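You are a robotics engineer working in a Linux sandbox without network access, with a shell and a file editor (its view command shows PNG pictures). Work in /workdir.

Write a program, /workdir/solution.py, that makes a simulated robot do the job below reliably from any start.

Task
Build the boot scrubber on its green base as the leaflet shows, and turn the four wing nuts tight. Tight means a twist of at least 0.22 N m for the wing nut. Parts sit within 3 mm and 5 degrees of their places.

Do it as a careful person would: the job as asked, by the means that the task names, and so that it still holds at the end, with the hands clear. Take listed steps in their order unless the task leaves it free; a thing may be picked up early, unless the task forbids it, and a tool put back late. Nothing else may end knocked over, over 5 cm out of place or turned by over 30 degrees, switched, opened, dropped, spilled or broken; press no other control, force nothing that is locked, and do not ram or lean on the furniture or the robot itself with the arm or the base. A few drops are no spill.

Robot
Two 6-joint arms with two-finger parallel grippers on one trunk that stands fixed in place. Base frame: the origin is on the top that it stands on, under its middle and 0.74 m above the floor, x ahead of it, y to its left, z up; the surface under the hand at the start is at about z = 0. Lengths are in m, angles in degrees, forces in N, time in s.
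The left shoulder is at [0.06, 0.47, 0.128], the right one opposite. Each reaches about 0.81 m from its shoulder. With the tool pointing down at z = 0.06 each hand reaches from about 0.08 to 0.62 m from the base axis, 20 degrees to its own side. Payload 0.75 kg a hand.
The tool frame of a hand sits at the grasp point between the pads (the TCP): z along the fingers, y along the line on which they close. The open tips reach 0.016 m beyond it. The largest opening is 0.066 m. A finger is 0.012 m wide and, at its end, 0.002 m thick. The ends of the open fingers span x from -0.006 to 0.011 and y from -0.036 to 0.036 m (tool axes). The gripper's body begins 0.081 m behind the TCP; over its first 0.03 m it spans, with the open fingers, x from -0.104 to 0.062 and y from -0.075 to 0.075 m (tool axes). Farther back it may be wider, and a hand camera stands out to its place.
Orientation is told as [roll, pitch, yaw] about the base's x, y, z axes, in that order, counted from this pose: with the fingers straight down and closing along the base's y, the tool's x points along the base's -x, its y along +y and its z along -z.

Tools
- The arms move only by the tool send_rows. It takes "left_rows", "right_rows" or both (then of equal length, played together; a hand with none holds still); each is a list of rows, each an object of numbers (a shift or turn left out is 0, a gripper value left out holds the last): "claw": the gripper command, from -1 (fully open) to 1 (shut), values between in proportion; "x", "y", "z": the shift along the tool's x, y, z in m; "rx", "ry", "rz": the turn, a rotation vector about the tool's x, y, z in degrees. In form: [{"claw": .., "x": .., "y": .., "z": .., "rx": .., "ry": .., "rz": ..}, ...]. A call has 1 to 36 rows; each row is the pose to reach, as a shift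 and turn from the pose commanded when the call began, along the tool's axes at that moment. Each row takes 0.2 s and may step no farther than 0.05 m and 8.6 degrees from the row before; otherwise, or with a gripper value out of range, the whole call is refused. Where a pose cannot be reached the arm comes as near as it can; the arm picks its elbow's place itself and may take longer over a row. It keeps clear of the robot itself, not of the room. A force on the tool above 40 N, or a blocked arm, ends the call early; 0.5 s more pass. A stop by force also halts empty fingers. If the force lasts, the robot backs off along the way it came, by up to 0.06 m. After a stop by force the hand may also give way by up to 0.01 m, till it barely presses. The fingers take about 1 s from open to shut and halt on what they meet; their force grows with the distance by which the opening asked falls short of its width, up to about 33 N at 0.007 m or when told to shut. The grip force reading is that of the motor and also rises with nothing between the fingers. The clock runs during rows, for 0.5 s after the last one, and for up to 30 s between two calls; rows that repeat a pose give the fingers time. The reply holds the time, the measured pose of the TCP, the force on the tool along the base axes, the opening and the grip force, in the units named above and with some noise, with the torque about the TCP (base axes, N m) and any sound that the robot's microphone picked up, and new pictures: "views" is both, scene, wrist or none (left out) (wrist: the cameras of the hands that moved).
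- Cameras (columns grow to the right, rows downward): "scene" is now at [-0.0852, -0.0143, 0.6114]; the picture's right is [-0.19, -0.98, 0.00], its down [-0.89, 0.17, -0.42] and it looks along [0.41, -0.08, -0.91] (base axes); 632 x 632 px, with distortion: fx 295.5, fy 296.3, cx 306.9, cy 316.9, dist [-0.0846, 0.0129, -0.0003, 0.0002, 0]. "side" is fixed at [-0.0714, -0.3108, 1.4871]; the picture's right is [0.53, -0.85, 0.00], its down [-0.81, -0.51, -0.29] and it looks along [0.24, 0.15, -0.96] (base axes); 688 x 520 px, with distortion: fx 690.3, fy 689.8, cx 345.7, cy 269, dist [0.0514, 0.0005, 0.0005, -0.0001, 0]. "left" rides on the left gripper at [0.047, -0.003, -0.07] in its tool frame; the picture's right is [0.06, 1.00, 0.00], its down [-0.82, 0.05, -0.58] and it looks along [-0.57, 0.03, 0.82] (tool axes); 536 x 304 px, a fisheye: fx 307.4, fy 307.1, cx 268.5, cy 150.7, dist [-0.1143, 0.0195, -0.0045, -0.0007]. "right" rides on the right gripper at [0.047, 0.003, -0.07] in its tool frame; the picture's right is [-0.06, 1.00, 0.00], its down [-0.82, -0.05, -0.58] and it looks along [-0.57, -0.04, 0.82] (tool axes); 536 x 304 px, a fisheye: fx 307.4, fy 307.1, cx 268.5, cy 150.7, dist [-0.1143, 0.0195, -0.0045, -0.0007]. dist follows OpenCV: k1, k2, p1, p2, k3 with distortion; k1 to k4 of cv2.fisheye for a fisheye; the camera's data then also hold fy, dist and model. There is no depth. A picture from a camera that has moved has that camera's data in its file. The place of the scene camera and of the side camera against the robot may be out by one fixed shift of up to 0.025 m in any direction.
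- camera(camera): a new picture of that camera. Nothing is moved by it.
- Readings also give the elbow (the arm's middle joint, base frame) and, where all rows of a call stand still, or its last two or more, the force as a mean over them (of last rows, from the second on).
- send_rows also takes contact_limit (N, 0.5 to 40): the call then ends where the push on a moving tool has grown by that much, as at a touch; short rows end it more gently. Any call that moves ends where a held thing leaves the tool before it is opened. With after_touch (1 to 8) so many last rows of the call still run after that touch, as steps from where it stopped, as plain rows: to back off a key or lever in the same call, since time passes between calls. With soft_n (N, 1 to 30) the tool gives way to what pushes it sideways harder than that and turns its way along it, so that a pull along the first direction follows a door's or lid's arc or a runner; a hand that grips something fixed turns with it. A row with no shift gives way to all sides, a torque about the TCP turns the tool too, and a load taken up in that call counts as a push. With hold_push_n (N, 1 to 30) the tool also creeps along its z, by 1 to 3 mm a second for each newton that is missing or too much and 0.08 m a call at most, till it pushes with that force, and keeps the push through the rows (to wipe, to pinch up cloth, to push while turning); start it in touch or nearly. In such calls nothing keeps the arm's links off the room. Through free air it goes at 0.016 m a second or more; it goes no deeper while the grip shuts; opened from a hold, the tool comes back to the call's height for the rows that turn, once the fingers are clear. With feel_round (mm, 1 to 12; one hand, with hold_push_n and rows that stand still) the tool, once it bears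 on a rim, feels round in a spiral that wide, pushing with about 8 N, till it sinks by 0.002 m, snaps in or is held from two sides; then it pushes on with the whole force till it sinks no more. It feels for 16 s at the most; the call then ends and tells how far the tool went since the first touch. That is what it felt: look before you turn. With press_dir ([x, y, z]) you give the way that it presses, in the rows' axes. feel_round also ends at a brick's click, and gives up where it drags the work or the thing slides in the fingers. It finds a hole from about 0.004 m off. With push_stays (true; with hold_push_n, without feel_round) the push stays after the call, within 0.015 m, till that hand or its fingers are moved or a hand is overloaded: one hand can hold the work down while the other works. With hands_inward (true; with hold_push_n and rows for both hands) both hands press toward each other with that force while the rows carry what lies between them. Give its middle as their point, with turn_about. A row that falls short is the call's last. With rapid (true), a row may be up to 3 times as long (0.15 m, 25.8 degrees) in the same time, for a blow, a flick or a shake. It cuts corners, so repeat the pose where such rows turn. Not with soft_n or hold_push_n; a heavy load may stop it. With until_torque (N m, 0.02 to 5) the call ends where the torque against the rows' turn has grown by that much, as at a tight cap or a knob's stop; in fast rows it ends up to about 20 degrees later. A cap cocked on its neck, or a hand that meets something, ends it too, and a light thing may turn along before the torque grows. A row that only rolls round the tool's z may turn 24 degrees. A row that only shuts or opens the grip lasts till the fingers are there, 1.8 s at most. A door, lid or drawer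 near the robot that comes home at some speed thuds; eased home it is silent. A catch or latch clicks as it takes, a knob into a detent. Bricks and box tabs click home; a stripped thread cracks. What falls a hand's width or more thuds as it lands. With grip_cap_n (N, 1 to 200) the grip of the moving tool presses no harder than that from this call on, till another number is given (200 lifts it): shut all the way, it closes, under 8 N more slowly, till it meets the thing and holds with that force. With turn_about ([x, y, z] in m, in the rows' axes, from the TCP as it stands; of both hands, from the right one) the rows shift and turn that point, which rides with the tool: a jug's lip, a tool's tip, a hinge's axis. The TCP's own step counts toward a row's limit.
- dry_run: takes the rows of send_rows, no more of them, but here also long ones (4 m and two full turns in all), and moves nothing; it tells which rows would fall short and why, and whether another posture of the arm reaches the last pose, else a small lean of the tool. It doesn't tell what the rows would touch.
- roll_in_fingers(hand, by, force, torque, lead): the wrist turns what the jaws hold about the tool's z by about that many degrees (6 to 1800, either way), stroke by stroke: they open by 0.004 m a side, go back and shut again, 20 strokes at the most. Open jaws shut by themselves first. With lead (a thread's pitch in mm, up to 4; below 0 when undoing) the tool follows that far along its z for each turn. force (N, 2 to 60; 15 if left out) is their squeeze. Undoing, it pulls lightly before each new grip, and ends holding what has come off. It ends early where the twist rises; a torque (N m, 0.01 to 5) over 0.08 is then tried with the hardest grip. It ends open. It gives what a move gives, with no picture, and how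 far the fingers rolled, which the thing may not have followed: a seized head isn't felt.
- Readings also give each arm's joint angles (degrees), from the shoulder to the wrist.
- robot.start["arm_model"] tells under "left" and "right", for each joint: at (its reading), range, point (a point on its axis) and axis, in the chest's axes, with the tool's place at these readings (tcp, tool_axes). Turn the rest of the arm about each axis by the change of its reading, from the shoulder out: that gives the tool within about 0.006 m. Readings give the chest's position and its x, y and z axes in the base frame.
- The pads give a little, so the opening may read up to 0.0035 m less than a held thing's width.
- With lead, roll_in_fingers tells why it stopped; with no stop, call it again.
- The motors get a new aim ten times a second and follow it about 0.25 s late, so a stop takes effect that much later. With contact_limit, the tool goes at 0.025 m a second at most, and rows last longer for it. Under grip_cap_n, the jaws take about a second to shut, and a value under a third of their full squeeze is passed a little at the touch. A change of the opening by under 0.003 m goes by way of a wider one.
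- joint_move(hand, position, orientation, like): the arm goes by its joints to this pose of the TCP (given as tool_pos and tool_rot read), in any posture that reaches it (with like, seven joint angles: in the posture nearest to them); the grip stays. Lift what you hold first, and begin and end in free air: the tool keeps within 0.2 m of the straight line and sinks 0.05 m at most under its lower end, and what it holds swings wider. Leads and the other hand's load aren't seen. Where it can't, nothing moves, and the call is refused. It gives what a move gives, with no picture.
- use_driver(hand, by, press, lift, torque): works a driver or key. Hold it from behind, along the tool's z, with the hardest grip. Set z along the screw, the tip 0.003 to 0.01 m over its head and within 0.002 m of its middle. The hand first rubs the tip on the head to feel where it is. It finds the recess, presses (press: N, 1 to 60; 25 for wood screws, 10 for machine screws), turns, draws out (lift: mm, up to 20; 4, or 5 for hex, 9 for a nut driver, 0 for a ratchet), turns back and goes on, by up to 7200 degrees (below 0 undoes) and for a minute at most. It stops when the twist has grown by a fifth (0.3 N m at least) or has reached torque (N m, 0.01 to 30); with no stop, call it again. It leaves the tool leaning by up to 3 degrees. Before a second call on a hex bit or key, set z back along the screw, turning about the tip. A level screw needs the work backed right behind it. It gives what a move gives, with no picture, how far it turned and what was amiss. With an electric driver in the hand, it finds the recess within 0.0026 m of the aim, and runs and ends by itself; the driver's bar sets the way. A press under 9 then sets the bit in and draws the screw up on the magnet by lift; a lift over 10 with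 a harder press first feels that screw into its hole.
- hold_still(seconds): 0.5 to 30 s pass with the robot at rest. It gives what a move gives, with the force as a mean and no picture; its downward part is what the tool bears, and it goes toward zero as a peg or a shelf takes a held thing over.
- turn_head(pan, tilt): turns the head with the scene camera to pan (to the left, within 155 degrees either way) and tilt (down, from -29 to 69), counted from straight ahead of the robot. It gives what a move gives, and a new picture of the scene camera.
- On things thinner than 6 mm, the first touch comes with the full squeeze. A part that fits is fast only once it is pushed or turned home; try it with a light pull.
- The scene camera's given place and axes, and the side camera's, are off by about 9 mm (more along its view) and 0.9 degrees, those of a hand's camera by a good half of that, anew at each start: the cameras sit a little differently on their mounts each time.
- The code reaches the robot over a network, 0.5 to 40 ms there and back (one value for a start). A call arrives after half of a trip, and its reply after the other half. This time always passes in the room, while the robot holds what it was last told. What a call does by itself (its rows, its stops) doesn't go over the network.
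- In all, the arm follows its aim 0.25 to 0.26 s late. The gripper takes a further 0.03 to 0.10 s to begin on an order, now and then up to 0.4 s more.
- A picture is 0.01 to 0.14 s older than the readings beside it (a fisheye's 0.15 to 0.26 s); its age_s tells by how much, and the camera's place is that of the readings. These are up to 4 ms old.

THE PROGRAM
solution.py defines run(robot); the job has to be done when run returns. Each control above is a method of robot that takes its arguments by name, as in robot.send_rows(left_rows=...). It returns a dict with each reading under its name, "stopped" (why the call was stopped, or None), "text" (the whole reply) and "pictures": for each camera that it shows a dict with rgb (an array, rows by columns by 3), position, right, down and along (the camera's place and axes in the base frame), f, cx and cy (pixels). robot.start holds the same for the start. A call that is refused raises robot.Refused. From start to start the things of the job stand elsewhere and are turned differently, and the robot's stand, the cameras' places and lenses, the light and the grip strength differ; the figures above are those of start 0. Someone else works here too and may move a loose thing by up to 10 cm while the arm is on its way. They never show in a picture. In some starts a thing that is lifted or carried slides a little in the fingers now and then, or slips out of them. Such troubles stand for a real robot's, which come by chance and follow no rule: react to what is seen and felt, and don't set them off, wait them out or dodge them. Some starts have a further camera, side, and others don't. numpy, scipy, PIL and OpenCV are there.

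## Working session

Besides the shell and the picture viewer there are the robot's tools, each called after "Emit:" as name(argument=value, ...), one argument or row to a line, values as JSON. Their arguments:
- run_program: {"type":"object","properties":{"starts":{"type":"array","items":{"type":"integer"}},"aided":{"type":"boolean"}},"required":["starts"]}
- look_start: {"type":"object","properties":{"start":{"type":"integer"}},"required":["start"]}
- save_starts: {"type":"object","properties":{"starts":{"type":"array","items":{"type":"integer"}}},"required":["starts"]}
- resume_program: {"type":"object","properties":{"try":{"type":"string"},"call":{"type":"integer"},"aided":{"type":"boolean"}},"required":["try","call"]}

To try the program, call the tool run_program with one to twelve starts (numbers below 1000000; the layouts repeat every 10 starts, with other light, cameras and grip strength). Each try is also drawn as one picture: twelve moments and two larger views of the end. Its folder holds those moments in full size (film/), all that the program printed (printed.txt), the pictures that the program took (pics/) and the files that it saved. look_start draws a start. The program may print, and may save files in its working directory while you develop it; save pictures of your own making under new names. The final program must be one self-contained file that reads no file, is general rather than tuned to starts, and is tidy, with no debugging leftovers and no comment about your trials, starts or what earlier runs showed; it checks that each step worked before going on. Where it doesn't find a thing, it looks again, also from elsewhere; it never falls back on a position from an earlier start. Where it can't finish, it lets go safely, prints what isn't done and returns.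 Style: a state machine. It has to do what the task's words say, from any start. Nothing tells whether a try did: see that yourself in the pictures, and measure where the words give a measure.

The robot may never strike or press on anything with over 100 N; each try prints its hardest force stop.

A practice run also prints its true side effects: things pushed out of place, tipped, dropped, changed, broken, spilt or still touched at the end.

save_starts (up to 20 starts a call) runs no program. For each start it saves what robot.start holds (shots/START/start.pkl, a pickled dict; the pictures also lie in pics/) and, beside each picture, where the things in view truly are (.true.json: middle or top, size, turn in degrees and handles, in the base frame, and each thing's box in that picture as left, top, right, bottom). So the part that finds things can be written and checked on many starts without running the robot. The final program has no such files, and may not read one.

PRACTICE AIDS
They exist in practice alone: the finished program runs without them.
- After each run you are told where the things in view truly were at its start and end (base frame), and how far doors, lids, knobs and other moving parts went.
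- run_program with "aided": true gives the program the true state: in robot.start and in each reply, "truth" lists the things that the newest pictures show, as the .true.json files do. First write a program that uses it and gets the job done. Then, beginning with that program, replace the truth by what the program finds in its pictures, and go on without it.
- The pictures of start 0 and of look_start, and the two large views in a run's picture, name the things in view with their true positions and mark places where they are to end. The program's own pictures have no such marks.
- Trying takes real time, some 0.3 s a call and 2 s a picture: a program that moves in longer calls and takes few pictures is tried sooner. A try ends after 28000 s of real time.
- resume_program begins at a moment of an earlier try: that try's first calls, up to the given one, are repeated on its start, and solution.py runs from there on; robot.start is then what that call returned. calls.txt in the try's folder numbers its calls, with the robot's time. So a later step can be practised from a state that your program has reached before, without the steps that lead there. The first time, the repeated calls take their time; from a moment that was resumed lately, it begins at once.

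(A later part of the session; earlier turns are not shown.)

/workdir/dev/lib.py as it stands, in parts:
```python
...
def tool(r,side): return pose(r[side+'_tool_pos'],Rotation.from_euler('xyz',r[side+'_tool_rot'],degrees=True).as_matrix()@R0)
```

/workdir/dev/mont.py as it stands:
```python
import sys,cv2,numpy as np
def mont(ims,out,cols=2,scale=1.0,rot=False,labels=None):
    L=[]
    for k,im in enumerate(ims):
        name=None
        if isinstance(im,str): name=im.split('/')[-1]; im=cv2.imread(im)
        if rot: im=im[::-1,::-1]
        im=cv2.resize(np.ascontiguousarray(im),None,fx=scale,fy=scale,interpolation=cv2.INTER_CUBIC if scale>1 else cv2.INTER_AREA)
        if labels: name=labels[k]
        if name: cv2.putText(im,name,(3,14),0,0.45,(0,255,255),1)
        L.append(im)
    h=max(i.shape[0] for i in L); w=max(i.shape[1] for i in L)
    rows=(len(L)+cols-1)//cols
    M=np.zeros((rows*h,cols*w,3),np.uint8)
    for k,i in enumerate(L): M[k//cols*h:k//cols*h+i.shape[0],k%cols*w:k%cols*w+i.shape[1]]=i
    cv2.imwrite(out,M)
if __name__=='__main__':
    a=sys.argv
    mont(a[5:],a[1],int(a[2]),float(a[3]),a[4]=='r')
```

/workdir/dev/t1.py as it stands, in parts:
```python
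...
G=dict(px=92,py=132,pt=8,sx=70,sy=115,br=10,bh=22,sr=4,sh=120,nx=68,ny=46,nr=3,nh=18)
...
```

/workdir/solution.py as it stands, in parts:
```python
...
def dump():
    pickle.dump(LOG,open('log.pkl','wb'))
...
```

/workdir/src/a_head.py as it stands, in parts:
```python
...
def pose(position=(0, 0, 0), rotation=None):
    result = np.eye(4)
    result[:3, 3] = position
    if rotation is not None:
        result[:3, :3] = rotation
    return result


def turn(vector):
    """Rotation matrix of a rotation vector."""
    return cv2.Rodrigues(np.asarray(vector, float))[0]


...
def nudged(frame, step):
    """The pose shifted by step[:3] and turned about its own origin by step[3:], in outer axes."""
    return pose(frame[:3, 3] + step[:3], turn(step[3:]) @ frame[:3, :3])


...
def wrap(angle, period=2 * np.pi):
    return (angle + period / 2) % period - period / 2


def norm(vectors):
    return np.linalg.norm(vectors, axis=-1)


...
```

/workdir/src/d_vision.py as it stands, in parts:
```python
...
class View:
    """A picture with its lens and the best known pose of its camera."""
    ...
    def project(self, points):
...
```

View /workdir/v/m.png

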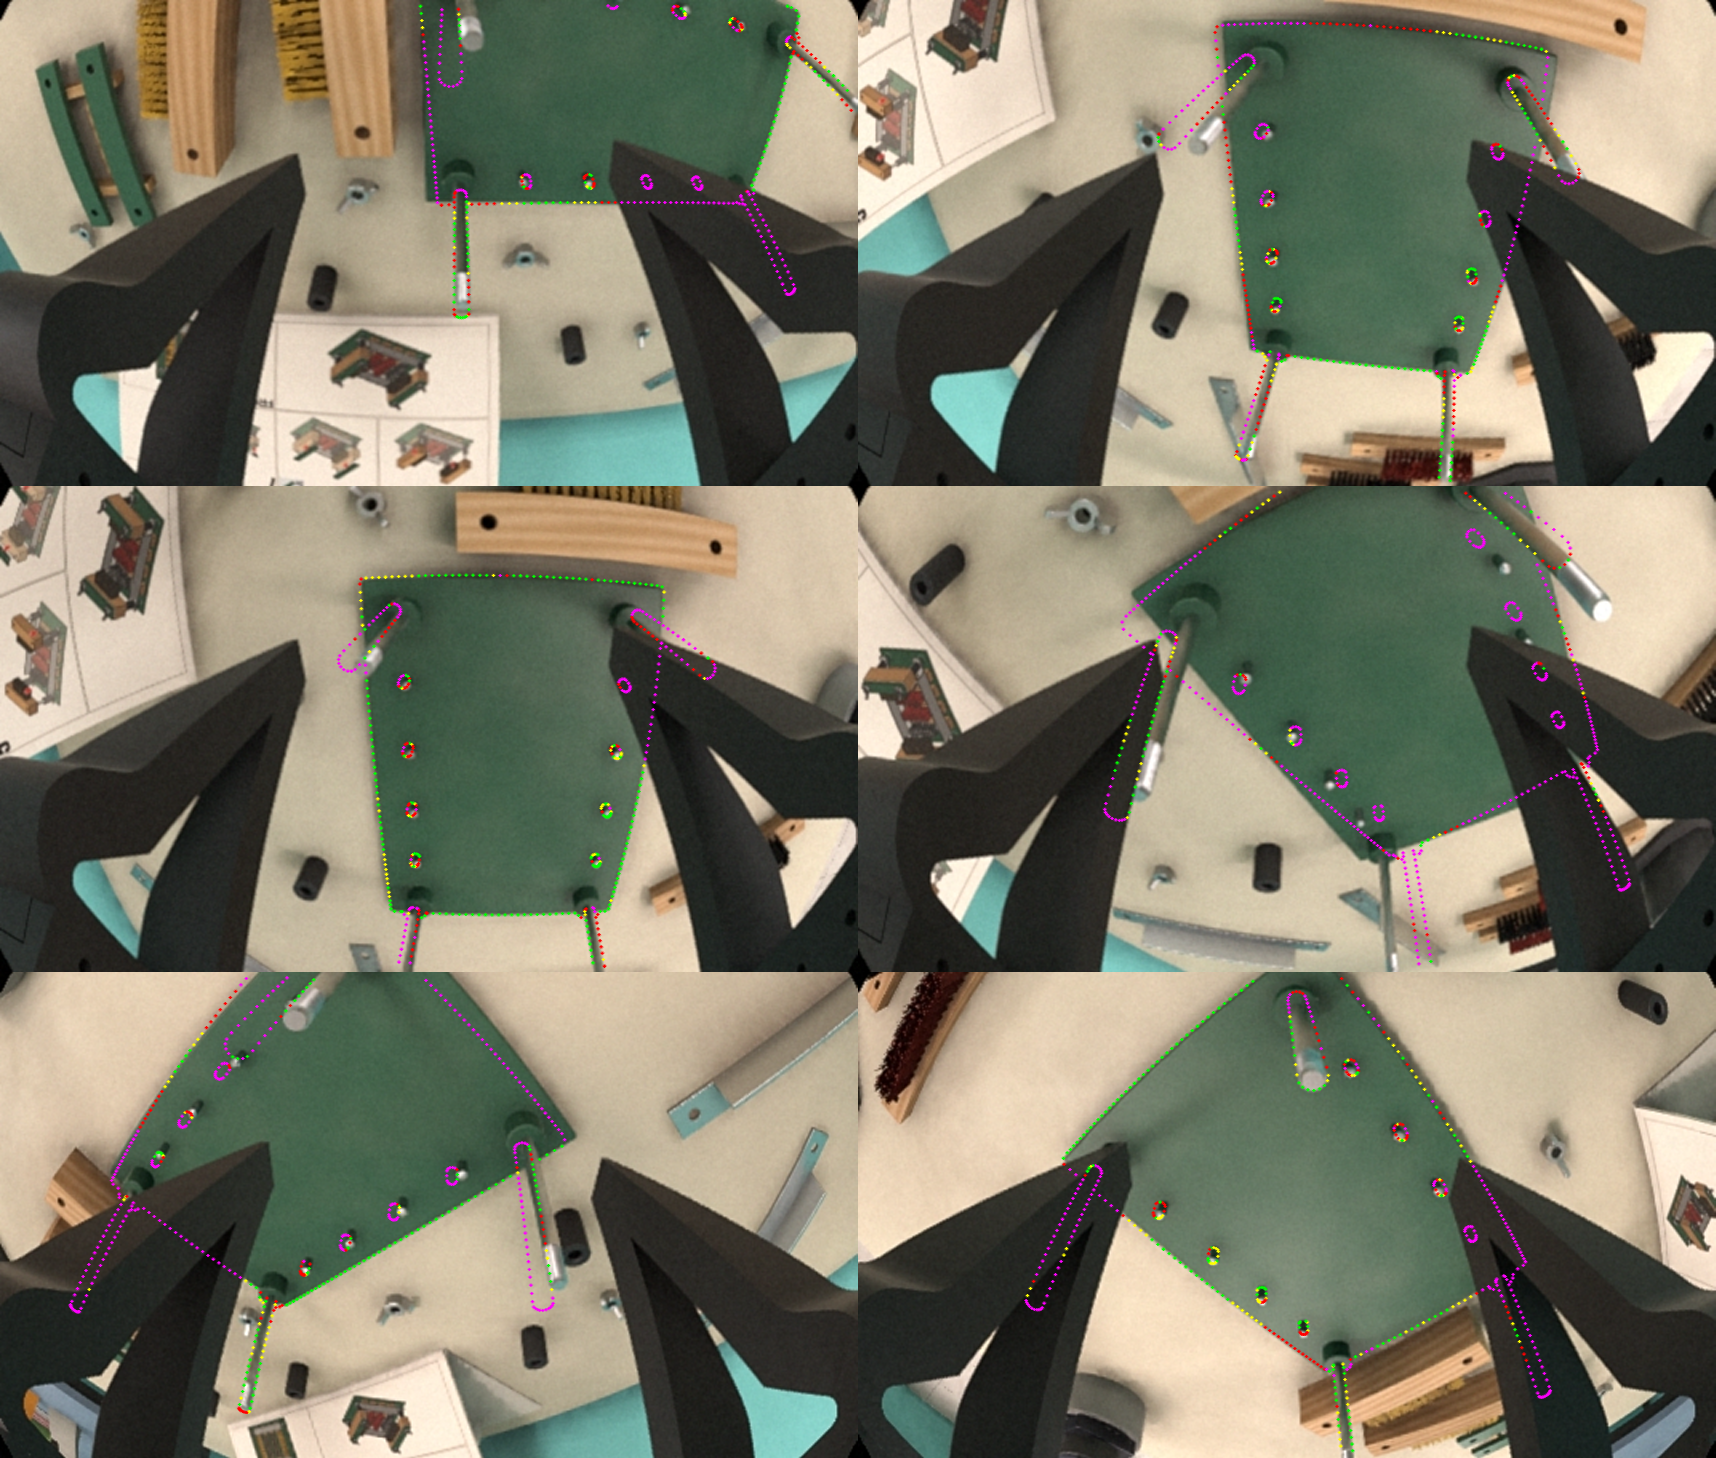

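```bash
cd /workdir/dev; cat > t2.py <<'EOF'
from t1 import *
L=pickle.load(open('../runs/004_start4/log.pkl','rb'))
obs={5:((858,0),[('c',1,-1,1217,25),('c',-1,-1,1556,55),('c',1,1,1252,348),('c',-1,1,1470,373),('s',1,-1,1200,143),('s',-1,-1,1568,169),('s',1,1,1243,458),('n',1,-1.5,1267,134),('n',1,-.5,1270,201),('n',1,.5,1273,260),('n',1,1.5,1277,308),('n',-1,.5,1473,277),('n',-1,1.5,1459,325)]),
6:((0,486),[('c',1,-1,363,580),('c',-1,-1,664,586),('c',1,1,392,912),('c',-1,1,610,911),('s',1,-1,369,665),('n',1,-1.5,405,684),('n',1,-.5,410,753),('n',1,.5,413,812),('n',1,1.5,416,862),('n',-1,-.5,617,754),('n',-1,.5,607,813),('n',-1,1.5,596,862)]),
14:((858,486),[('c',1,-1,1133,594),('c',1,1,1366,858),('s',1,-1,1143,792),('s',-1,-1,1603,609),('n',1,-1.5,1244,679),('n',1,-.5,1293,736),('n',1,.5,1330,780),('n',1,1.5,1360,819),('n',-1,-1.5,1504,568)]),
39:((0,972),[('c',1,1,575,1140),('c',1,-1,280,1307),('s',1,1,559,1281),('s',-1,1,295,1018),('s',1,-1,246,1410),('n',1,1.5,461,1173),('n',1,.5,402,1208),('n',1,-.5,350,1241),('n',1,-1.5,306,1268),('n',-1,.5,234,1061),('n',-1,-.5,190,1113),('n',-1,-1.5,159,1158)])}
names=['px','py','sx','sy','sh','nx','ny','nh']
V={k:View(L[k][4]['pictures'][L[k][1]]) for k in obs}
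def res(p):
    g=dict(G,**dict(zip(names,p[:8]))); out=[]
    for i,(k,(o,pts)) in enumerate(obs.items()):
        d=p[10+6*i:16+6*i]; V[k].frame=nudged(V[k].given,d*[1e-3,1e-3,1e-3,DEG,DEG,DEG])
        for t,a,b,u,v in pts:
            P={'c':(a*g['px'],b*g['py'],8),'s':(a*g['sx'],b*g['sy'],g['sh']),'n':(a*g['nx'],b*g['ny'],g['nh']-1.5)}[t]
            out+=list(V[k].project((np.array(P)+[p[8],p[9],0])*1e-3)-((np.array([u,v])-o+.5)/1.6-.5))
        out+=list(d/[10,10,10,8,8,8])
    return np.array(out)
s=least_squares(res,np.r_[[G[n] for n in names],320,45,np.zeros(24)],loss='soft_l1')
print(dict(zip(names,s.x[:8].round(1))),s.x[8:10]); print(s.x[10:].reshape(-1,6)); print(np.abs(s.fun).max(),s.fun.std())
EOF
python3 t2.py
```

```text
{'px': np.float64(94.2), 'py': np.float64(134.4), 'sx': np.float64(67.6), 'sy': np.float64(113.2), 'sh': np.float64(121.2), 'nx': np.float64(68.5), 'ny': np.float64(46.1), 'nh': np.float64(18.1)} [310.23   51.542]
[[  0.065   5.34   10.369  -4.176  -3.705   1.934]
 [  4.77    6.499   3.607  -3.136  -2.869   1.69 ]
 [  4.641  -4.088  -0.666  -2.879  -3.781   3.641]
 [-16.704  -8.276  -6.545  -1.994  -2.721   2.316]]
4.009129044544665 0.9996790781092175
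```

```bash
cd /workdir/dev; cat > kin.py <<'EOF'
from lib import *
SH={'left':np.array([0.06,0.47,0.128]),'right':np.array([0.06,-0.47,0.128])}
UP=np.array([0.06,0,0.3]); FORE=0.3; HAND=0.1997
TOOL=np.array([[0,0,1.],[0,1,0],[-1,0,0]])  # tool axes with the hand pointing along +x
AX=[Z,Y,Y,X,Y,X]
def chain(side,q):
    T=pose(SH[side]); out=[]
    for a,ang,off in zip(AX,q-np.array([0,0,np.pi/2,0,0,0]),[(0,0,0),(0,0,0),UP,(FORE,0,0),(0,0,0),(0,0,0)]):
        T=T@pose(off,turn(a*ang)); out.append(T)
    return out,T@pose((HAND,0,0),TOOL)
def fk(side,q): return chain(side,q)[1]
def jac(side,q):
    Ts,T=chain(side,q); A=np.array([t[:3,:3]@a for t,a in zip(Ts,AX)]); P=np.array([t[:3,3] for t in Ts])
    return np.r_[np.cross(A,T[:3,3]-P).T,A.T]
def ik(side,T):
    w=T[:3,3]-HAND*T[:3,2]-SH[side]; q1=np.arctan2(w[1],w[0]); r=np.hypot(w[0],w[1]); d=norm(w); a=norm(UP)
    c=np.clip((d*d-a*a-FORE**2)/(2*a*FORE),-1,1); bend=np.arccos(c); off=np.arctan2(UP[0],UP[2])
    q2=np.arctan2(r,w[2])-np.arctan2(FORE*np.sin(bend),a+FORE*np.cos(bend))-off; q3=bend+off
    M=(turn(Z*q1)@turn(Y*(q2+q3-np.pi/2))).T@T[:3,:3]@TOOL.T
    return np.r_[q1,q2,q3,Rotation.from_matrix(M).as_euler('XYX')]
def qread(r,side):
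    q=np.delete(r[side+'_joint angles'],2)*DEG
    return q*([-1,1,1,-1,1,-1] if side=='left' else 1)
if __name__=='__main__':
    L=pickle.load(open('../runs/004_start4/log.pkl','rb'))
    for k,l in enumerate(L):
        tag,side,p,R,r=l
        if side=='left' and tag in('cal','step','step0') or k<10 and tag=='cal':
            T=tool(r,side); q=ik(side,T); qc=ik(side,pose(p,R))
            tau=jac(side,q).T@np.r_[r.get(side+'_mean force',r[side+'_wrist_force']),r[side+'_wrist_torque']]
            print(k,tag,(q/DEG).round(2),np.abs(q-qread(r,side)).max().round(4),((qc-q)/DEG).round(2),tau.round(2))
EOF
python3 kin.py
```

```text
1 cal [66.92 14.37 73.76 -2.77 88.95 66.85] 0.001 [ 0.1   0.06 -0.2   0.24 -0.4   0.09] [-0.09  0.44  1.5   0.01  0.98 -0.06]
2 cal [62.78 22.35 59.38  4.3  93.38 63.31] 0.0049 [-0.2   0.19 -0.36  0.25 -0.03 -0.16] [0.28 0.57 1.63 0.03 1.17 0.05]
3 cal [56.26  9.37 83.65  3.13 79.02 10.89] 0.0027 [-0.32 -1.12  0.74  0.4  -0.4  -0.74] [-0.08 -0.01 -1.51  0.1  -1.06  0.06]
4 cal [61.34 20.99 66.5  -3.36 99.62 15.92] 0.0019 [ 0.21  0.13 -0.12 -0.01 -0.1   0.02] [-0.17  0.44  1.57  0.03  1.02 -0.04]
5 cal [ 56.84  16.02  75.5   -3.33  80.16 -32.49] 0.0035 [-0.35 -0.96  0.32  0.29 -0.19 -0.33] [ 0.16 -0.09 -1.66 -0.01 -1.24  0.01]
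6 cal [ 56.83  30.31  48.62  -6.1  107.11 -34.37] 0.002 [-0.19 -0.43  0.6  -0.08 -0.66 -0.58] [-0.03  0.49  1.51  0.11  1.19  0.07]
7 cal [ 54.22  32.43  48.08   1.88 102.63 -80.36] 0.0048 [-0.45 -0.12  0.11  0.39 -0.43 -0.49] [0.2  0.93 2.07 0.02 1.54 0.01]
8 cal [ 52.95  34.94  45.32  -0.21  97.55 -81.98] 0.0011 [-0.1  -0.49  0.8   0.02 -1.15 -0.19] [0.08 0.91 2.06 0.09 1.71 0.05]
9 cal [  52.34   48.15   21.      1.62  113.71 -126.18] 0.0104 [-0.28 -1.15  2.29  0.1  -1.37 -0.17] [0.24 0.47 1.12 0.09 1.39 0.01]
37 cal [-59.32   7.83  78.89  -2.64 102.53 -59.08] 0.0034 [ 0.13  0.84 -0.95 -0.31  0.56 -0.08] [-0.1   0.31  1.33  0.05  0.72  0.01]
38 cal [-59.98   7.82  83.13   8.48  92.34 -60.03] 0.0023 [-0.09  0.05  0.22  0.02  0.   -0.32] [ 0.03 -0.34 -1.04  0.08 -0.53  0.04]
39 cal [-50.47  -1.8  101.35   0.    76.23  -5.46] 0.0027 [ 0.07 -0.25  0.16  0.08  0.01  0.05] [-0.11 -0.25 -1.51 -0.08 -0.87 -0.07]
40 cal [-54.81   7.43  83.57   0.62  87.78  -9.83] 0.0021 [-0.15  0.81 -1.11  0.16  0.72 -0.15] [ 0.05  0.29  1.36 -0.03  0.82  0.03]
41 cal [-47.87   6.26  87.13  -3.76  80.    42.56] 0.0025 [ 0.17 -0.41 -0.14 -0.01  0.36  0.03] [ 0.09  0.03 -1.45 -0.01 -1.03 -0.06]
42 cal [-49.85   4.43  94.28   4.54  86.52  39.77] 0.0032 [-0.2  -0.58  0.28  0.03  0.23 -0.27] [ 0.21 -0.04 -1.52  0.17 -1.05  0.04]
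43 cal [-42.62  16.8   75.89  -1.    89.85  92.33] 0.0051 [ 0.13  0.76 -1.14 -0.01  0.38  0.23] [-0.16  0.41  1.63 -0.03  1.03 -0.02]
44 cal [-50.73  18.08  72.39   5.68  94.1   84.43] 0.0021 [-0.06  0.55 -0.77  0.08  0.39 -0.24] [-0.04  0.29  1.52 -0.13  1.02  0.05]
45 cal [-45.76  22.2   66.62  -0.23  89.75 133.05] 0.0021 [ 0.21  0.29 -0.18 -0.09 -0.28  0.42] [-0.11  0.66  1.86 -0.02  1.2  -0.03]
46 cal [-45.97  17.58  73.43   4.39  86.8  132.91] 0.004 [-0.34 -0.66 -0.12  0.3   0.54 -0.4 ] [ 0.13 -0.22 -1.74  0.13 -1.25  0.03]
47 cal [-46.53  15.92  75.8    1.84  88.39  73.73] 0.0018 [-0.2  -0.85  0.36 -0.16 -0.01 -0.49] [ 0.18 -0.2  -1.76  0.2  -1.27  0.05]
48 cal [-41.99   7.59  84.8   -5.67  79.9   78.33] 0.0019 [ 0.08 -0.36 -0.28 -0.16  0.44 -0.08] [-0.12 -0.11 -1.54 -0.12 -1.05 -0.04]
49 cal [-48.22  -0.51  99.8   -8.01  80.25  13.56] 0.0019 [-0.33 -0.31  0.03 -0.22  0.29 -0.63] [ 0.17 -0.13 -1.52  0.04 -0.91  0.07]
50 cal [-53.52   1.92  96.97   3.67  87.53   6.49] 0.0014 [-0.37  0.6  -0.63  0.31  0.33 -0.55] [0.18 0.33 1.49 0.03 0.78 0.04]
51 cal [-57.57   1.51  91.82  -0.03  85.5  -57.46] 0.0015 [-0.15 -0.25 -0.85 -0.04  0.06 -0.24] [0.2  0.9  0.78 0.14 0.1  0.06]
52 cal [-57.59   1.82  93.11   1.6   79.78 -57.37] 0.0022 [ 0.53  0.6   0.1  -0.16  0.03  0.21] [-0.19 -0.53 -0.59 -0.16 -0.1  -0.02]
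53 cal [ -59.54   15.6    68.97   -6.65   90.73 -104.69] 0.003 [ 0.02  0.96 -1.31 -0.38  0.62 -0.44] [0.01 0.58 1.76 0.17 1.11 0.06]
54 cal [ -55.41   17.02   68.27   -3.84   98.28 -100.73] 0.0015 [0.14 0.6  0.17 0.28 0.1  0.2 ] [-0.   -0.57 -0.17 -0.07  0.15 -0.07]
55 step0 [-57.03   6.18  92.04   0.16  82.03 -57.55] 0.0042 [-0.1  -0.43  0.03 -0.16  0.15  0.42] [ 0.2   0.07 -1.37  0.04 -0.97 -0.05]
56 step [-57.03   6.18  92.04   0.16  82.03 -57.45] 0.0042 [ 0.15 -0.23 -0.24 -0.16  0.22  0.57] [-0.    0.23 -0.87 -0.09 -0.73 -0.07]
57 step [-57.04   6.19  91.99   0.16  82.07 -57.16] 0.0033 [ 0.4  -0.03 -0.46 -0.16  0.24  0.53] [-0.16  0.35 -0.12 -0.16 -0.31 -0.08]
58 step [-56.89   6.27  91.85   0.17  82.13 -56.91] 0.002 [ 0.5   0.1  -0.59 -0.17  0.24  0.52] [-0.14  0.37  0.39 -0.14  0.01 -0.07]
59 step [-56.64   6.24  91.78   0.17  82.24 -56.56] 0.0013 [ 0.49  0.34 -0.79 -0.17  0.2   0.41] [-0.21  0.56  1.16 -0.17  0.52 -0.07]
60 step [-56.57   6.24  91.75   0.17  82.26 -56.49] 0.0016 [ 0.18  0.12 -0.49 -0.17  0.12  0.1 ] [-0.04  0.36  0.33 -0.07  0.09 -0.03]
61 step [-56.62   6.23  91.77   0.17  82.26 -56.54] 0.0024 [-0.02 -0.07 -0.23 -0.17  0.06 -0.1 ] [ 0.14  0.14 -0.47  0.06 -0.37  0.03]
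62 step [-56.62   6.17  91.83   0.11  82.17 -56.54] 0.0023 [-0.26 -0.22 -0.03 -0.11  0.08 -0.35] [ 0.11  0.1  -0.71  0.08 -0.51  0.04]
63 step [-56.96   6.14  92.08   0.11  81.95 -56.88] 0.0014 [-0.17 -0.39 -0.01 -0.11  0.23 -0.26] [ 0.09 -0.05 -1.34  0.06 -0.84  0.06]
64 step [-56.96   5.94  92.43   0.17  81.88 -56.88] 0.0023 [-0.01 -0.51  0.04 -0.17  0.21 -0.09] [-0.15 -0.13 -1.58 -0.09 -1.    0.02]
65 step [-56.95   5.6   92.74   0.11  81.83 -56.87] 0.0024 [ 0.15 -0.48  0.15 -0.11  0.17  0.06] [-0.06 -0.11 -1.65 -0.1  -1.07 -0.02]
66 step [-56.95   5.29  93.18   0.11  81.7  -56.87] 0.0019 [ 0.31 -0.49  0.11 -0.11  0.21  0.22] [ 0.07 -0.08 -1.58 -0.03 -1.02 -0.04]
67 step [-56.85   5.1   93.39   0.11  81.68 -56.87] 0.0017 [ 0.38 -0.61  0.3  -0.11  0.14  0.39] [ 0.02 -0.12 -1.56 -0.01 -0.98 -0.05]
68 step [-56.84   5.07  93.43   0.11  81.67 -56.85] 0.0023 [ 0.19 -0.27 -0.14 -0.11  0.24  0.21] [ 0.07  0.15 -0.51  0.01 -0.43  0.01]
69 step [-56.85   5.09  93.36   0.11  81.72 -56.87] 0.0018 [ 0.05  0.02 -0.47 -0.11  0.28  0.06] [-0.02  0.3   0.72 -0.01  0.3  -0.02]
70 step [-56.9    5.02  93.19   0.17  81.69 -56.93] 0.0033 [-0.07  0.41 -0.71 -0.17  0.4  -0.04] [0.15 0.49 1.44 0.1  0.71 0.04]
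71 step [-56.86   5.22  92.77   0.11  81.82 -56.88] 0.0029 [-0.27  0.52 -0.7  -0.11  0.37 -0.26] [0.27 0.39 1.72 0.08 0.97 0.01]
```

```bash
cd /workdir/dev; cat > t3.py <<'EOF'
from kin import *
import kin
D=[]
for f in ('002_start0','003_start0','004_start4'):
    for l in pickle.load(open(f'../runs/{f}/log.pkl','rb')):
        if l[1]+'_joint angles' in l[4]: D.append((l[1],qread(l[4],l[1]),tool(l[4],l[1])))
E=np.array([gap(T,fk(s,q))*[1e3,1e3,1e3,57.3,57.3,57.3] for s,q,T in D])
print(E.mean(0),E.std(0),abs(E).max(0))
def res(p):
    kin.UP=np.array([p[0],0,p[1]]); kin.FORE=p[2]; kin.HAND=p[3]
    kin.SH={'left':np.array([p[4],p[5],p[6]]),'right':np.array([p[4],-p[5],p[6]])}
    return np.concatenate([gap(T,fk(s,q))*[1e3,1e3,1e3,500,500,500] for s,q,T in D])
s=least_squares(res,[.06,.3,.3,.2,.06,.47,.128]); print(s.x*1e3,s.fun.reshape(-1,6).std(0))
S=pickle.load(open('../shots/0/start.pkl','rb'))
for i in range(6):
    m=pickle.load(open(f'../shots/{i}/start.pkl','rb'))['arm_model']['right']; P=np.array(m['point']); print(norm(P[3]-P[1]),norm(P[5]-P[3]),norm(m['tcp']-P[5]), (m['tcp']-P[5])@np.array(m['tool_axes']).T)
EOF
python3 t3.py
```

```text
[-0.205  0.024  0.117  0.004 -0.029 -0.003] [0.264 0.392 0.325 0.064 0.054 0.071] [0.911 0.88  1.121 0.154 0.164 0.148]
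[ 59.561 299.82  300.065 199.617  60.042 470.014 128.123] [0.245 0.254 0.297 0.559 0.467 0.619]
0.30589426277718906 0.3000233324259965 0.19973254617112352 [ 0.  -0.   0.2]
0.3058948021787882 0.2999938999379821 0.1997547245999453 [ 0.  -0.   0.2]
0.3058675693825679 0.30004604646620486 0.1998416623229501 [ 0.  -0.   0.2]
0.30589334742684415 0.29999041651359465 0.19965209740946877 [ 0.  -0.   0.2]
0.30587221187940566 0.29992682440888807 0.19973384790765938 [ 0.  -0.   0.2]
0.3058851091504783 0.30000439996773376 0.1997502941174305 [0.  0.  0.2]
```

```bash
cd /workdir/dev && cat > e4.py <<'EOF'
from kin import *
LOG=[]
def rpy(T): return [float(a) for a in Rotation.from_matrix(T[:3,:3]@R0).as_euler('xyz',degrees=True)]
def down(x,y,z,yaw): return pose((x,y,z),turn(Z*yaw)@R0)
def jm(robot,side,T,tag=''):
    q=ik(side,T)/DEG*([-1,1,1,-1,1,-1] if side=='left' else 1)
    r=robot.joint_move(hand=side,position=[float(v) for v in T[:3,3]],orientation=rpy(T),like=[float(v) for v in np.insert(q,2,0)])
    print(tag,side,r['time_s'],gap(tool(r,side),T)*[1e3,1e3,1e3,57.3,57.3,57.3],r['stopped'])
    return r
def run(robot):
    t0=time.time()
    seed=int(abs(robot.start['left_tool_pos'][2]*1e4))
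    truth=robot.start['truth']
    LOG.append(('start',None,robot.start))
    for side,s in (('left',1),('right',-1)):
        jm(robot,side,down(0.04,0.72*s,0.2,95*DEG*s),'park')
    for pan in (38,0,-38):
        r=robot.turn_head(pan=pan,tilt=55); LOG.append(('scene',None,r))
    last=None
    things=sorted(truth,key=lambda t:(t['centre'][1]>0.0,np.arctan2(t['centre'][0],abs(t['centre'][1])-0.47)))
    for t in things:
        c=np.array(t['centre']); side='left' if c[1]>0 else 'right'; s=1 if c[1]>0 else -1
        if last and last!=side: jm(robot,last,down(0.04,-0.72*s,0.2,-95*DEG*s),'park')
        last=side
        w=np.arctan2(*(c-SH[side])[1::-1])
        yaw=t['yaw']*DEG+(np.pi/2 if t['size'][1]>0.1 else 0)
        yaw=w+wrap(yaw-w,np.pi)
        back=0.075 if max(t['size'])>0.1 else 0.04
        if 'tube' in t['name']: yaw=w
        T=down(c[0]-back*np.cos(yaw),c[1]-back*np.sin(yaw),0.17,yaw)
        try:
            jm(robot,side,T,t['name'])
            r=robot.send_rows(**{side+'_rows':[{},{}]},views='wrist'); LOG.append(('part',side,r,t))
        except robot.Refused as e: print('refused',e)
    r=jm(robot,last,down(0.04,0.72*s,0.2,95*DEG*s),'park')
    for side,s in (('left',1),('right',-1)):
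        jm(robot,side,down(0.16,0.2*s,0.2,-90*DEG*s))
    for claw in (-0.4,0.15,0.95):
        rows=[dict(claw=claw)]*3
        r=robot.send_rows(left_rows=rows,right_rows=rows,views='wrist'); LOG.append(('fingers',None,r))
        print(claw,r['left_opening'],r['right_opening'],r['time_s'])
    pickle.dump(LOG,open('log.pkl','wb'))
    print('real',time.time()-t0,' '*1500)
EOF
cat > mk.py <<'EOF'
"""mk.py exp.py: builds a stand-alone solution.py from src + dev helpers + the experiment"""
import sys,re,glob
src=''.join(open(f).read() for f in sorted(glob.glob('/workdir/src/[a-z]_*.py')))
extra='''
import pickle,time,os,sys
np.set_printoptions(precision=3,suppress=True,linewidth=170)
R0=np.diag([-1.,1,-1])
def tool(r,side): return pose(r[side+'_tool_pos'],Rotation.from_euler('xyz',r[side+'_tool_rot'],degrees=True).as_matrix()@R0)
'''
for f in sys.argv[1:]:
    t=open(f).read().split("if __name__==")[0]
    extra+=re.sub(r'^from (lib|kin|t\d+|e\d+) import \*\n','',t,flags=re.M)
open('/workdir/solution.py','w').write(src+(extra if sys.argv[1:] else ''))
EOF
python3 mk.py kin.py e4.py
```

```text
(no output)
```

Emit:
run_program(
  starts=[20,21,22],
  aided=true,
)

```text
start 20: the program ran to its end; ended at 72 s after 43 calls; force stops 0; side effects: none; picture: runs/005_start20/film.png
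truly, at the start (base frame, m): black sole brush middle [0.486, -0.126, 0.023], turned 177.0 degrees; red sole brush middle [0.396, 0.086, 0.023], turned -38.0 degrees; red sole brush middle [0.234, 0.274, 0.023], turned -96.0 degrees; black sole brush middle [0.109, 0.128, 0.023], turned -109.0 degrees; scraper bar middle [0.256, 0.362, 0.016], turned 6.0 degrees; yellow side brush middle [0.295, -0.352, 0.02], turned -97.0 degrees; cover strip middle [0.222, -0.554, 0.018], turned -90.0 degrees; scraper bar middle [0.512, 0.106, 0.016], turned -90.0 degrees; yellow side brush middle [0.292, -0.454, 0.02], turned -85.0 degrees; cover strip middle [0.221, -0.612, 0.018], turned -90.0 degrees; spacer tube middle [0.577, -0.102, 0.018], turned -14.0 degrees; spacer tube middle [0.473, -0.248, 0.018], turned -33.0 degrees; spacer tube middle [0.394, -0.606, 0.018], turned 157.0 degrees; spacer tube middle [0.416, -0.373, 0.018], turned -97.0 degrees; wing nut middle [0.275, -0.673, 0.01], turned 61.0 degrees; wing nut middle [0.44, -0.165, 0.01], turned 98.0 degrees
truly, at the end (base frame, m): black sole brush middle [0.486, -0.126, 0.023], turned 177.0 degrees; red sole brush middle [0.396, 0.086, 0.023], turned -38.0 degrees; red sole brush middle [0.234, 0.274, 0.023], turned -96.0 degrees; black sole brush middle [0.109, 0.128, 0.023], turned -109.0 degrees; scraper bar middle [0.256, 0.362, 0.016], turned 6.0 degrees; yellow side brush middle [0.295, -0.352, 0.02], turned -97.0 degrees; cover strip middle [0.222, -0.554, 0.018], turned -90.0 degrees; scraper bar middle [0.512, 0.106, 0.016], turned -90.0 degrees; yellow side brush middle [0.292, -0.454, 0.02], turned -85.0 degrees; cover strip middle [0.221, -0.612, 0.018], turned -90.0 degrees; spacer tube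 middle [0.577, -0.102, 0.018], turned -14.0 degrees; spacer tube middle [0.473, -0.248, 0.018], turned -33.0 degrees; spacer tube middle [0.394, -0.606, 0.018], turned 157.0 degrees; spacer tube middle [0.416, -0.373, 0.018], turned -97.0 degrees; wing nut middle [0.275, -0.673, 0.01], turned 61.0 degrees; wing nut middle [0.44, -0.165, 0.01], turned 98.0 degrees
  0.002] None
spacer tube right 29.1 [-5.367 -0.561 -8.3   -0.711  1.321  0.041] None
refused it found no way there; nothing moved
wing nut right 31.5 [-2.567 -3.389 -9.1   -0.757  1.108 -0.406] None
black sole brush right 33.4 [-3.675 -0.303 -9.5   -0.845  1.24   0.791] None
park right 37.5 [ 0.6   -0.3   -4.2    0.997 -0.079  0.9  ] None
scraper bar left 40.9 [ 0.089  0.64  -1.7    0.346  0.539 -0.002] None
scraper bar left 44.3 [ -3.2    -0.9   -11.1     0.901   1.299  -0.09 ] None
red sole brush left 47.6 [ 1.089  0.86  -2.1    0.539  0.345 -0.102] None
red sole brush left 51.1 [ -4.375  -0.001 -10.3     0.877   0.965   0.301] None
black sole brush left 54.8 [ 1.214 -0.218 -6.5    1.232 -0.111 -0.403] None
park left 60.1 [ 1.3   -3.5   -9.    -1.91   0.037 -0.203] None
 left 64.0 [ 0.7    4.2   -5.7    1.198  0.307  0.703] None
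 right 67.9 [-0.5   -4.7   -6.6   -1.097  0.507 -0.705] None
-0.4 0.046 0.046 69.4
0.15 0.0281 0.0281 70.7
0.95 0.0021 0.0021 72.2
real 109.93605518341064

start 21: the program ran to its end; ended at 81 s after 44 calls; force stops 0; side effects: none; picture: runs/005_start21/film.png
truly, at the start (base frame, m): black sole brush middle [0.148, 0.286, 0.023], turned 95.0 degrees; red sole brush middle [0.165, 0.352, 0.023], turned -83.0 degrees; red sole brush middle [0.53, 0.387, 0.023], turned -26.0 degrees; black sole brush middle [0.3, 0.488, 0.023], turned 154.0 degrees; scraper bar middle [0.394, 0.448, 0.016], turned -92.0 degrees; yellow side brush middle [0.211, -0.095, 0.02], turned -83.0 degrees; cover strip middle [0.281, -0.276, 0.018], turned -94.0 degrees; scraper bar middle [0.446, 0.361, 0.016], turned -90.0 degrees; yellow side brush middle [0.178, -0.195, 0.02], turned -87.0 degrees; cover strip middle [0.277, -0.334, 0.018], turned -94.0 degrees; spacer tube middle [0.53, 0.131, 0.018], turned -151.0 degrees; spacer tube middle [0.393, -0.042, 0.018], turned 160.0 degrees; spacer tube middle [0.444, -0.161, 0.018], turned -4.0 degrees; spacer tube middle [0.433, -0.435, 0.018], turned 7.0 degrees; wing nut middle [0.405, 0.2, 0.01], turned 149.0 degrees; wing nut middle [0.442, 0.072, 0.01], turned -124.0 degrees
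truly, at the end (base frame, m): black sole brush middle [0.148, 0.286, 0.023], turned 95.0 degrees; red sole brush middle [0.165, 0.352, 0.023], turned -83.0 degrees; red sole brush middle [0.53, 0.387, 0.023], turned -26.0 degrees; black sole brush middle [0.3, 0.488, 0.023], turned 154.0 degrees; scraper bar middle [0.394, 0.448, 0.016], turned -92.0 degrees; yellow side brush middle [0.211, -0.095, 0.02], turned -83.0 degrees; cover strip middle [0.281, -0.276, 0.018], turned -94.0 degrees; scraper bar middle [0.446, 0.361, 0.016], turned -90.0 degrees; yellow side brush middle [0.178, -0.195, 0.02], turned -87.0 degrees; cover strip middle [0.277, -0.334, 0.018], turned -94.0 degrees; spacer tube middle [0.53, 0.131, 0.018], turned -151.0 degrees; spacer tube middle [0.393, -0.042, 0.018], turned 160.0 degrees; spacer tube middle [0.444, -0.161, 0.018], turned -4.0 degrees; spacer tube middle [0.433, -0.435, 0.018], turned 7.0 degrees; wing nut middle [0.405, 0.2, 0.01], turned 149.0 degrees; wing nut middle [0.442, 0.072, 0.01], turned -124.0 degrees
 33.0 [ 1.6    3.5   -9.1    2.092 -0.183  0.   ] None
black sole brush left 35.9 [-0.022  1.91  -2.6    0.218  0.673 -0.101] None
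scraper bar left 39.8 [-3.917 -2.554 -6.4   -0.16   1.206  0.198] None
red sole brush left 43.8 [-2.722  3.71  -8.6    0.479  1.213  0.099] None
scraper bar left 47.6 [  0.4    -1.9   -10.2     0.299   1.6     0.104] None
spacer tube left 50.4 [ -1.458   1.901 -10.4     0.82    1.135  -0.098] None
wing nut left 53.2 [  2.087   1.298 -11.      1.132   1.304   0.096] None
red sole brush left 55.9 [ 0.641 -0.16  -0.8    0.211 -0.075 -0.2  ] None
wing nut left 59.6 [-2.168  0.538 -9.9    0.949  1.049  0.002] None
black sole brush left 63.5 [ 1.115  0.137 -1.9    0.697  0.06  -0.1  ] None
park left 68.7 [ 1.3   -4.2   -5.9   -1.313  0.087 -0.102] None
 left 72.6 [-0.4    4.2   -6.1    1.099  0.305  0.503] None
 right 76.6 [ 0.3   -4.9   -6.    -1.298  0.408 -0.705] None
-0.4 0.0461 0.0461 77.9
0.15 0.028 0.028 79.4
0.95 0.002 0.002 81.0
real 122.38925909996033

start 22: the program ran to its end; ended at 69 s after 43 calls; force stops 0; side effects: none; picture: runs/005_start22/film.png
truly, at the start (base frame, m): black sole brush middle [0.303, 0.144, 0.023], turned -98.0 degrees; red sole brush middle [0.294, 0.226, 0.023], turned -108.0 degrees; red sole brush middle [0.301, 0.322, 0.023], turned 85.0 degrees; black sole brush middle [0.688, 0.126, 0.023], turned -32.0 degrees; scraper bar middle [0.409, 0.429, 0.016], turned 160.0 degrees; yellow side brush middle [0.278, -0.247, 0.02], turned -100.0 degrees; cover strip middle [0.284, -0.45, 0.018], turned -84.0 degrees; scraper bar middle [0.476, 0.212, 0.016], turned -73.0 degrees; yellow side brush middle [0.305, -0.345, 0.02], turned -90.0 degrees; cover strip middle [0.29, -0.508, 0.018], turned -84.0 degrees; spacer tube middle [0.513, -0.173, 0.018], turned 136.0 degrees; spacer tube middle [0.423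, -0.311, 0.018], turned 72.0 degrees; spacer tube middle [0.389, -0.57, 0.018], turned 145.0 degrees; spacer tube middle [0.471, -0.42, 0.018], turned -47.0 degrees; wing nut middle [0.476, -0.349, 0.01], turned -19.0 degrees; wing nut middle [0.42, -0.473, 0.01], turned 36.0 degrees
truly, at the end (base frame, m): black sole brush middle [0.303, 0.144, 0.023], turned -98.0 degrees; red sole brush middle [0.294, 0.226, 0.023], turned -108.0 degrees; red sole brush middle [0.301, 0.322, 0.023], turned 85.0 degrees; black sole brush middle [0.688, 0.126, 0.023], turned -32.0 degrees; scraper bar middle [0.409, 0.429, 0.016], turned 160.0 degrees; yellow side brush middle [0.278, -0.247, 0.02], turned -100.0 degrees; cover strip middle [0.284, -0.45, 0.018], turned -84.0 degrees; scraper bar middle [0.476, 0.212, 0.016], turned -73.0 degrees; yellow side brush middle [0.305, -0.345, 0.02], turned -90.0 degrees; cover strip middle [0.29, -0.508, 0.018], turned -84.0 degrees; spacer tube middle [0.513, -0.173, 0.018], turned 136.0 degrees; spacer tube middle [0.423, -0.311, 0.018], turned 72.0 degrees; spacer tube middle [0.389, -0.57, 0.018], turned 145.0 degrees; spacer tube middle [0.471, -0.42, 0.018], turned -47.0 degrees; wing nut middle [0.476, -0.349, 0.01], turned -19.0 degrees; wing nut middle [0.42, -0.473, 0.01], turned 36.0 degrees
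.195 -0.854] None
yellow side brush right 29.6 [ 1.9   -0.5   -2.6   -0.3    0.5    0.101] None
spacer tube right 32.6 [-4.849  1.232 -9.9   -0.627  1.143 -0.251] None
yellow side brush right 35.4 [ 2.061 -0.124 -4.3   -0.8    0.648  0.104] None
park right 40.0 [ 1.3   -0.7   -4.5    1.087 -0.196 -0.001] None
scraper bar left 42.6 [-4.123  1.448 -5.4    0.021  0.949  0.602] None
red sole brush left 45.0 [ 1.715  0.563 -3.5    0.36   0.671 -0.002] None
refused it found no way there; nothing moved
scraper bar left 47.7 [-3.772  0.477 -8.9    0.595  1.125  0.307] None
red sole brush left 50.4 [ 1.129  0.624 -5.1    0.819  0.574 -0.204] None
black sole brush left 52.4 [-0.33   4.962 -7.     1.102  0.653 -0.007] None
park left 57.0 [ 1.6    0.2   -4.2   -1.096 -0.094 -0.2  ] None
 left 60.9 [ 0.3    4.5   -6.2    1.398  0.409  0.705] None
 right 64.8 [-0.3   -5.1   -7.    -1.096  0.607 -0.706] None
-0.4 0.046 0.046 66.2
0.15 0.0281 0.0281 67.5
0.95 0.0021 0.0021 69.0
real 105.709219455719
```

```bash
cd /workdir; ls runs; cut -c1-150 runs/*_start20/printed.txt; grep -h real runs/*_start2[012]/printed.txt | cut -c1-50
```

```text
002_start0
003_start0
004_start4
005_start20
005_start21
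005_start22
park left 2.6 [ 1.     0.2   -4.    -1.204 -0.002 -0.301] None
park right 5.7 [ 1.9   -0.4   -4.1    0.814  0.13   0.001] None
wing nut right 12.1 [-4.492  2.115 -6.5    0.668  1.002  0.201] None
cover strip right 15.5 [ 0.8  0.3 -1.5  0.2  0.1 -0.1] None
cover strip right 17.4 [-0.5 -1.  -0.2  0.1  0.1  0.1] None
spacer tube right 19.8 [-6.253  0.615 -6.5    0.659  1.351 -0.046] None
yellow side brush right 22.1 [ 0.715 -0.963 -1.3    0.05   0.606 -0.501] None
spacer tube right 24.4 [-4.807 -2.884 -6.8   -0.393  1.448 -0.142] None
yellow side brush right 26.6 [ 1.041 -0.54  -2.3   -0.324  0.644  0.002] None
spacer tube right 29.1 [-5.367 -0.561 -8.3   -0.711  1.321  0.041] None
refused it found no way there; nothing moved
wing nut right 31.5 [-2.567 -3.389 -9.1   -0.757  1.108 -0.406] None
black sole brush right 33.4 [-3.675 -0.303 -9.5   -0.845  1.24   0.791] None
park right 37.5 [ 0.6   -0.3   -4.2    0.997 -0.079  0.9  ] None
scraper bar left 40.9 [ 0.089  0.64  -1.7    0.346  0.539 -0.002] None
scraper bar left 44.3 [ -3.2    -0.9   -11.1     0.901   1.299  -0.09 ] None
red sole brush left 47.6 [ 1.089  0.86  -2.1    0.539  0.345 -0.102] None
red sole brush left 51.1 [ -4.375  -0.001 -10.3     0.877   0.965   0.301] None
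black sole brush left 54.8 [ 1.214 -0.218 -6.5    1.232 -0.111 -0.403] None
park left 60.1 [ 1.3   -3.5   -9.    -1.91   0.037 -0.203] None
 left 64.0 [ 0.7    4.2   -5.7    1.198  0.307  0.703] None
 right 67.9 [-0.5   -4.7   -6.6   -1.097  0.507 -0.705] None
-0.4 0.046 0.046 69.4
0.15 0.0281 0.0281 70.7
0.95 0.0021 0.0021 72.2
real 109.93605518341064                                                                                                                               
real 109.93605518341064                           
real 122.38925909996033                           
real 105.709219455719                             
```

```bash
cd /workdir/dev; sed -i "s/print('real',time.time()-t0,' '\*1500)/print('real',time.time()-t0); print('-'*1200)/" e4.py; python3 mk.py kin.py e4.py
```

```text
(no output)
```

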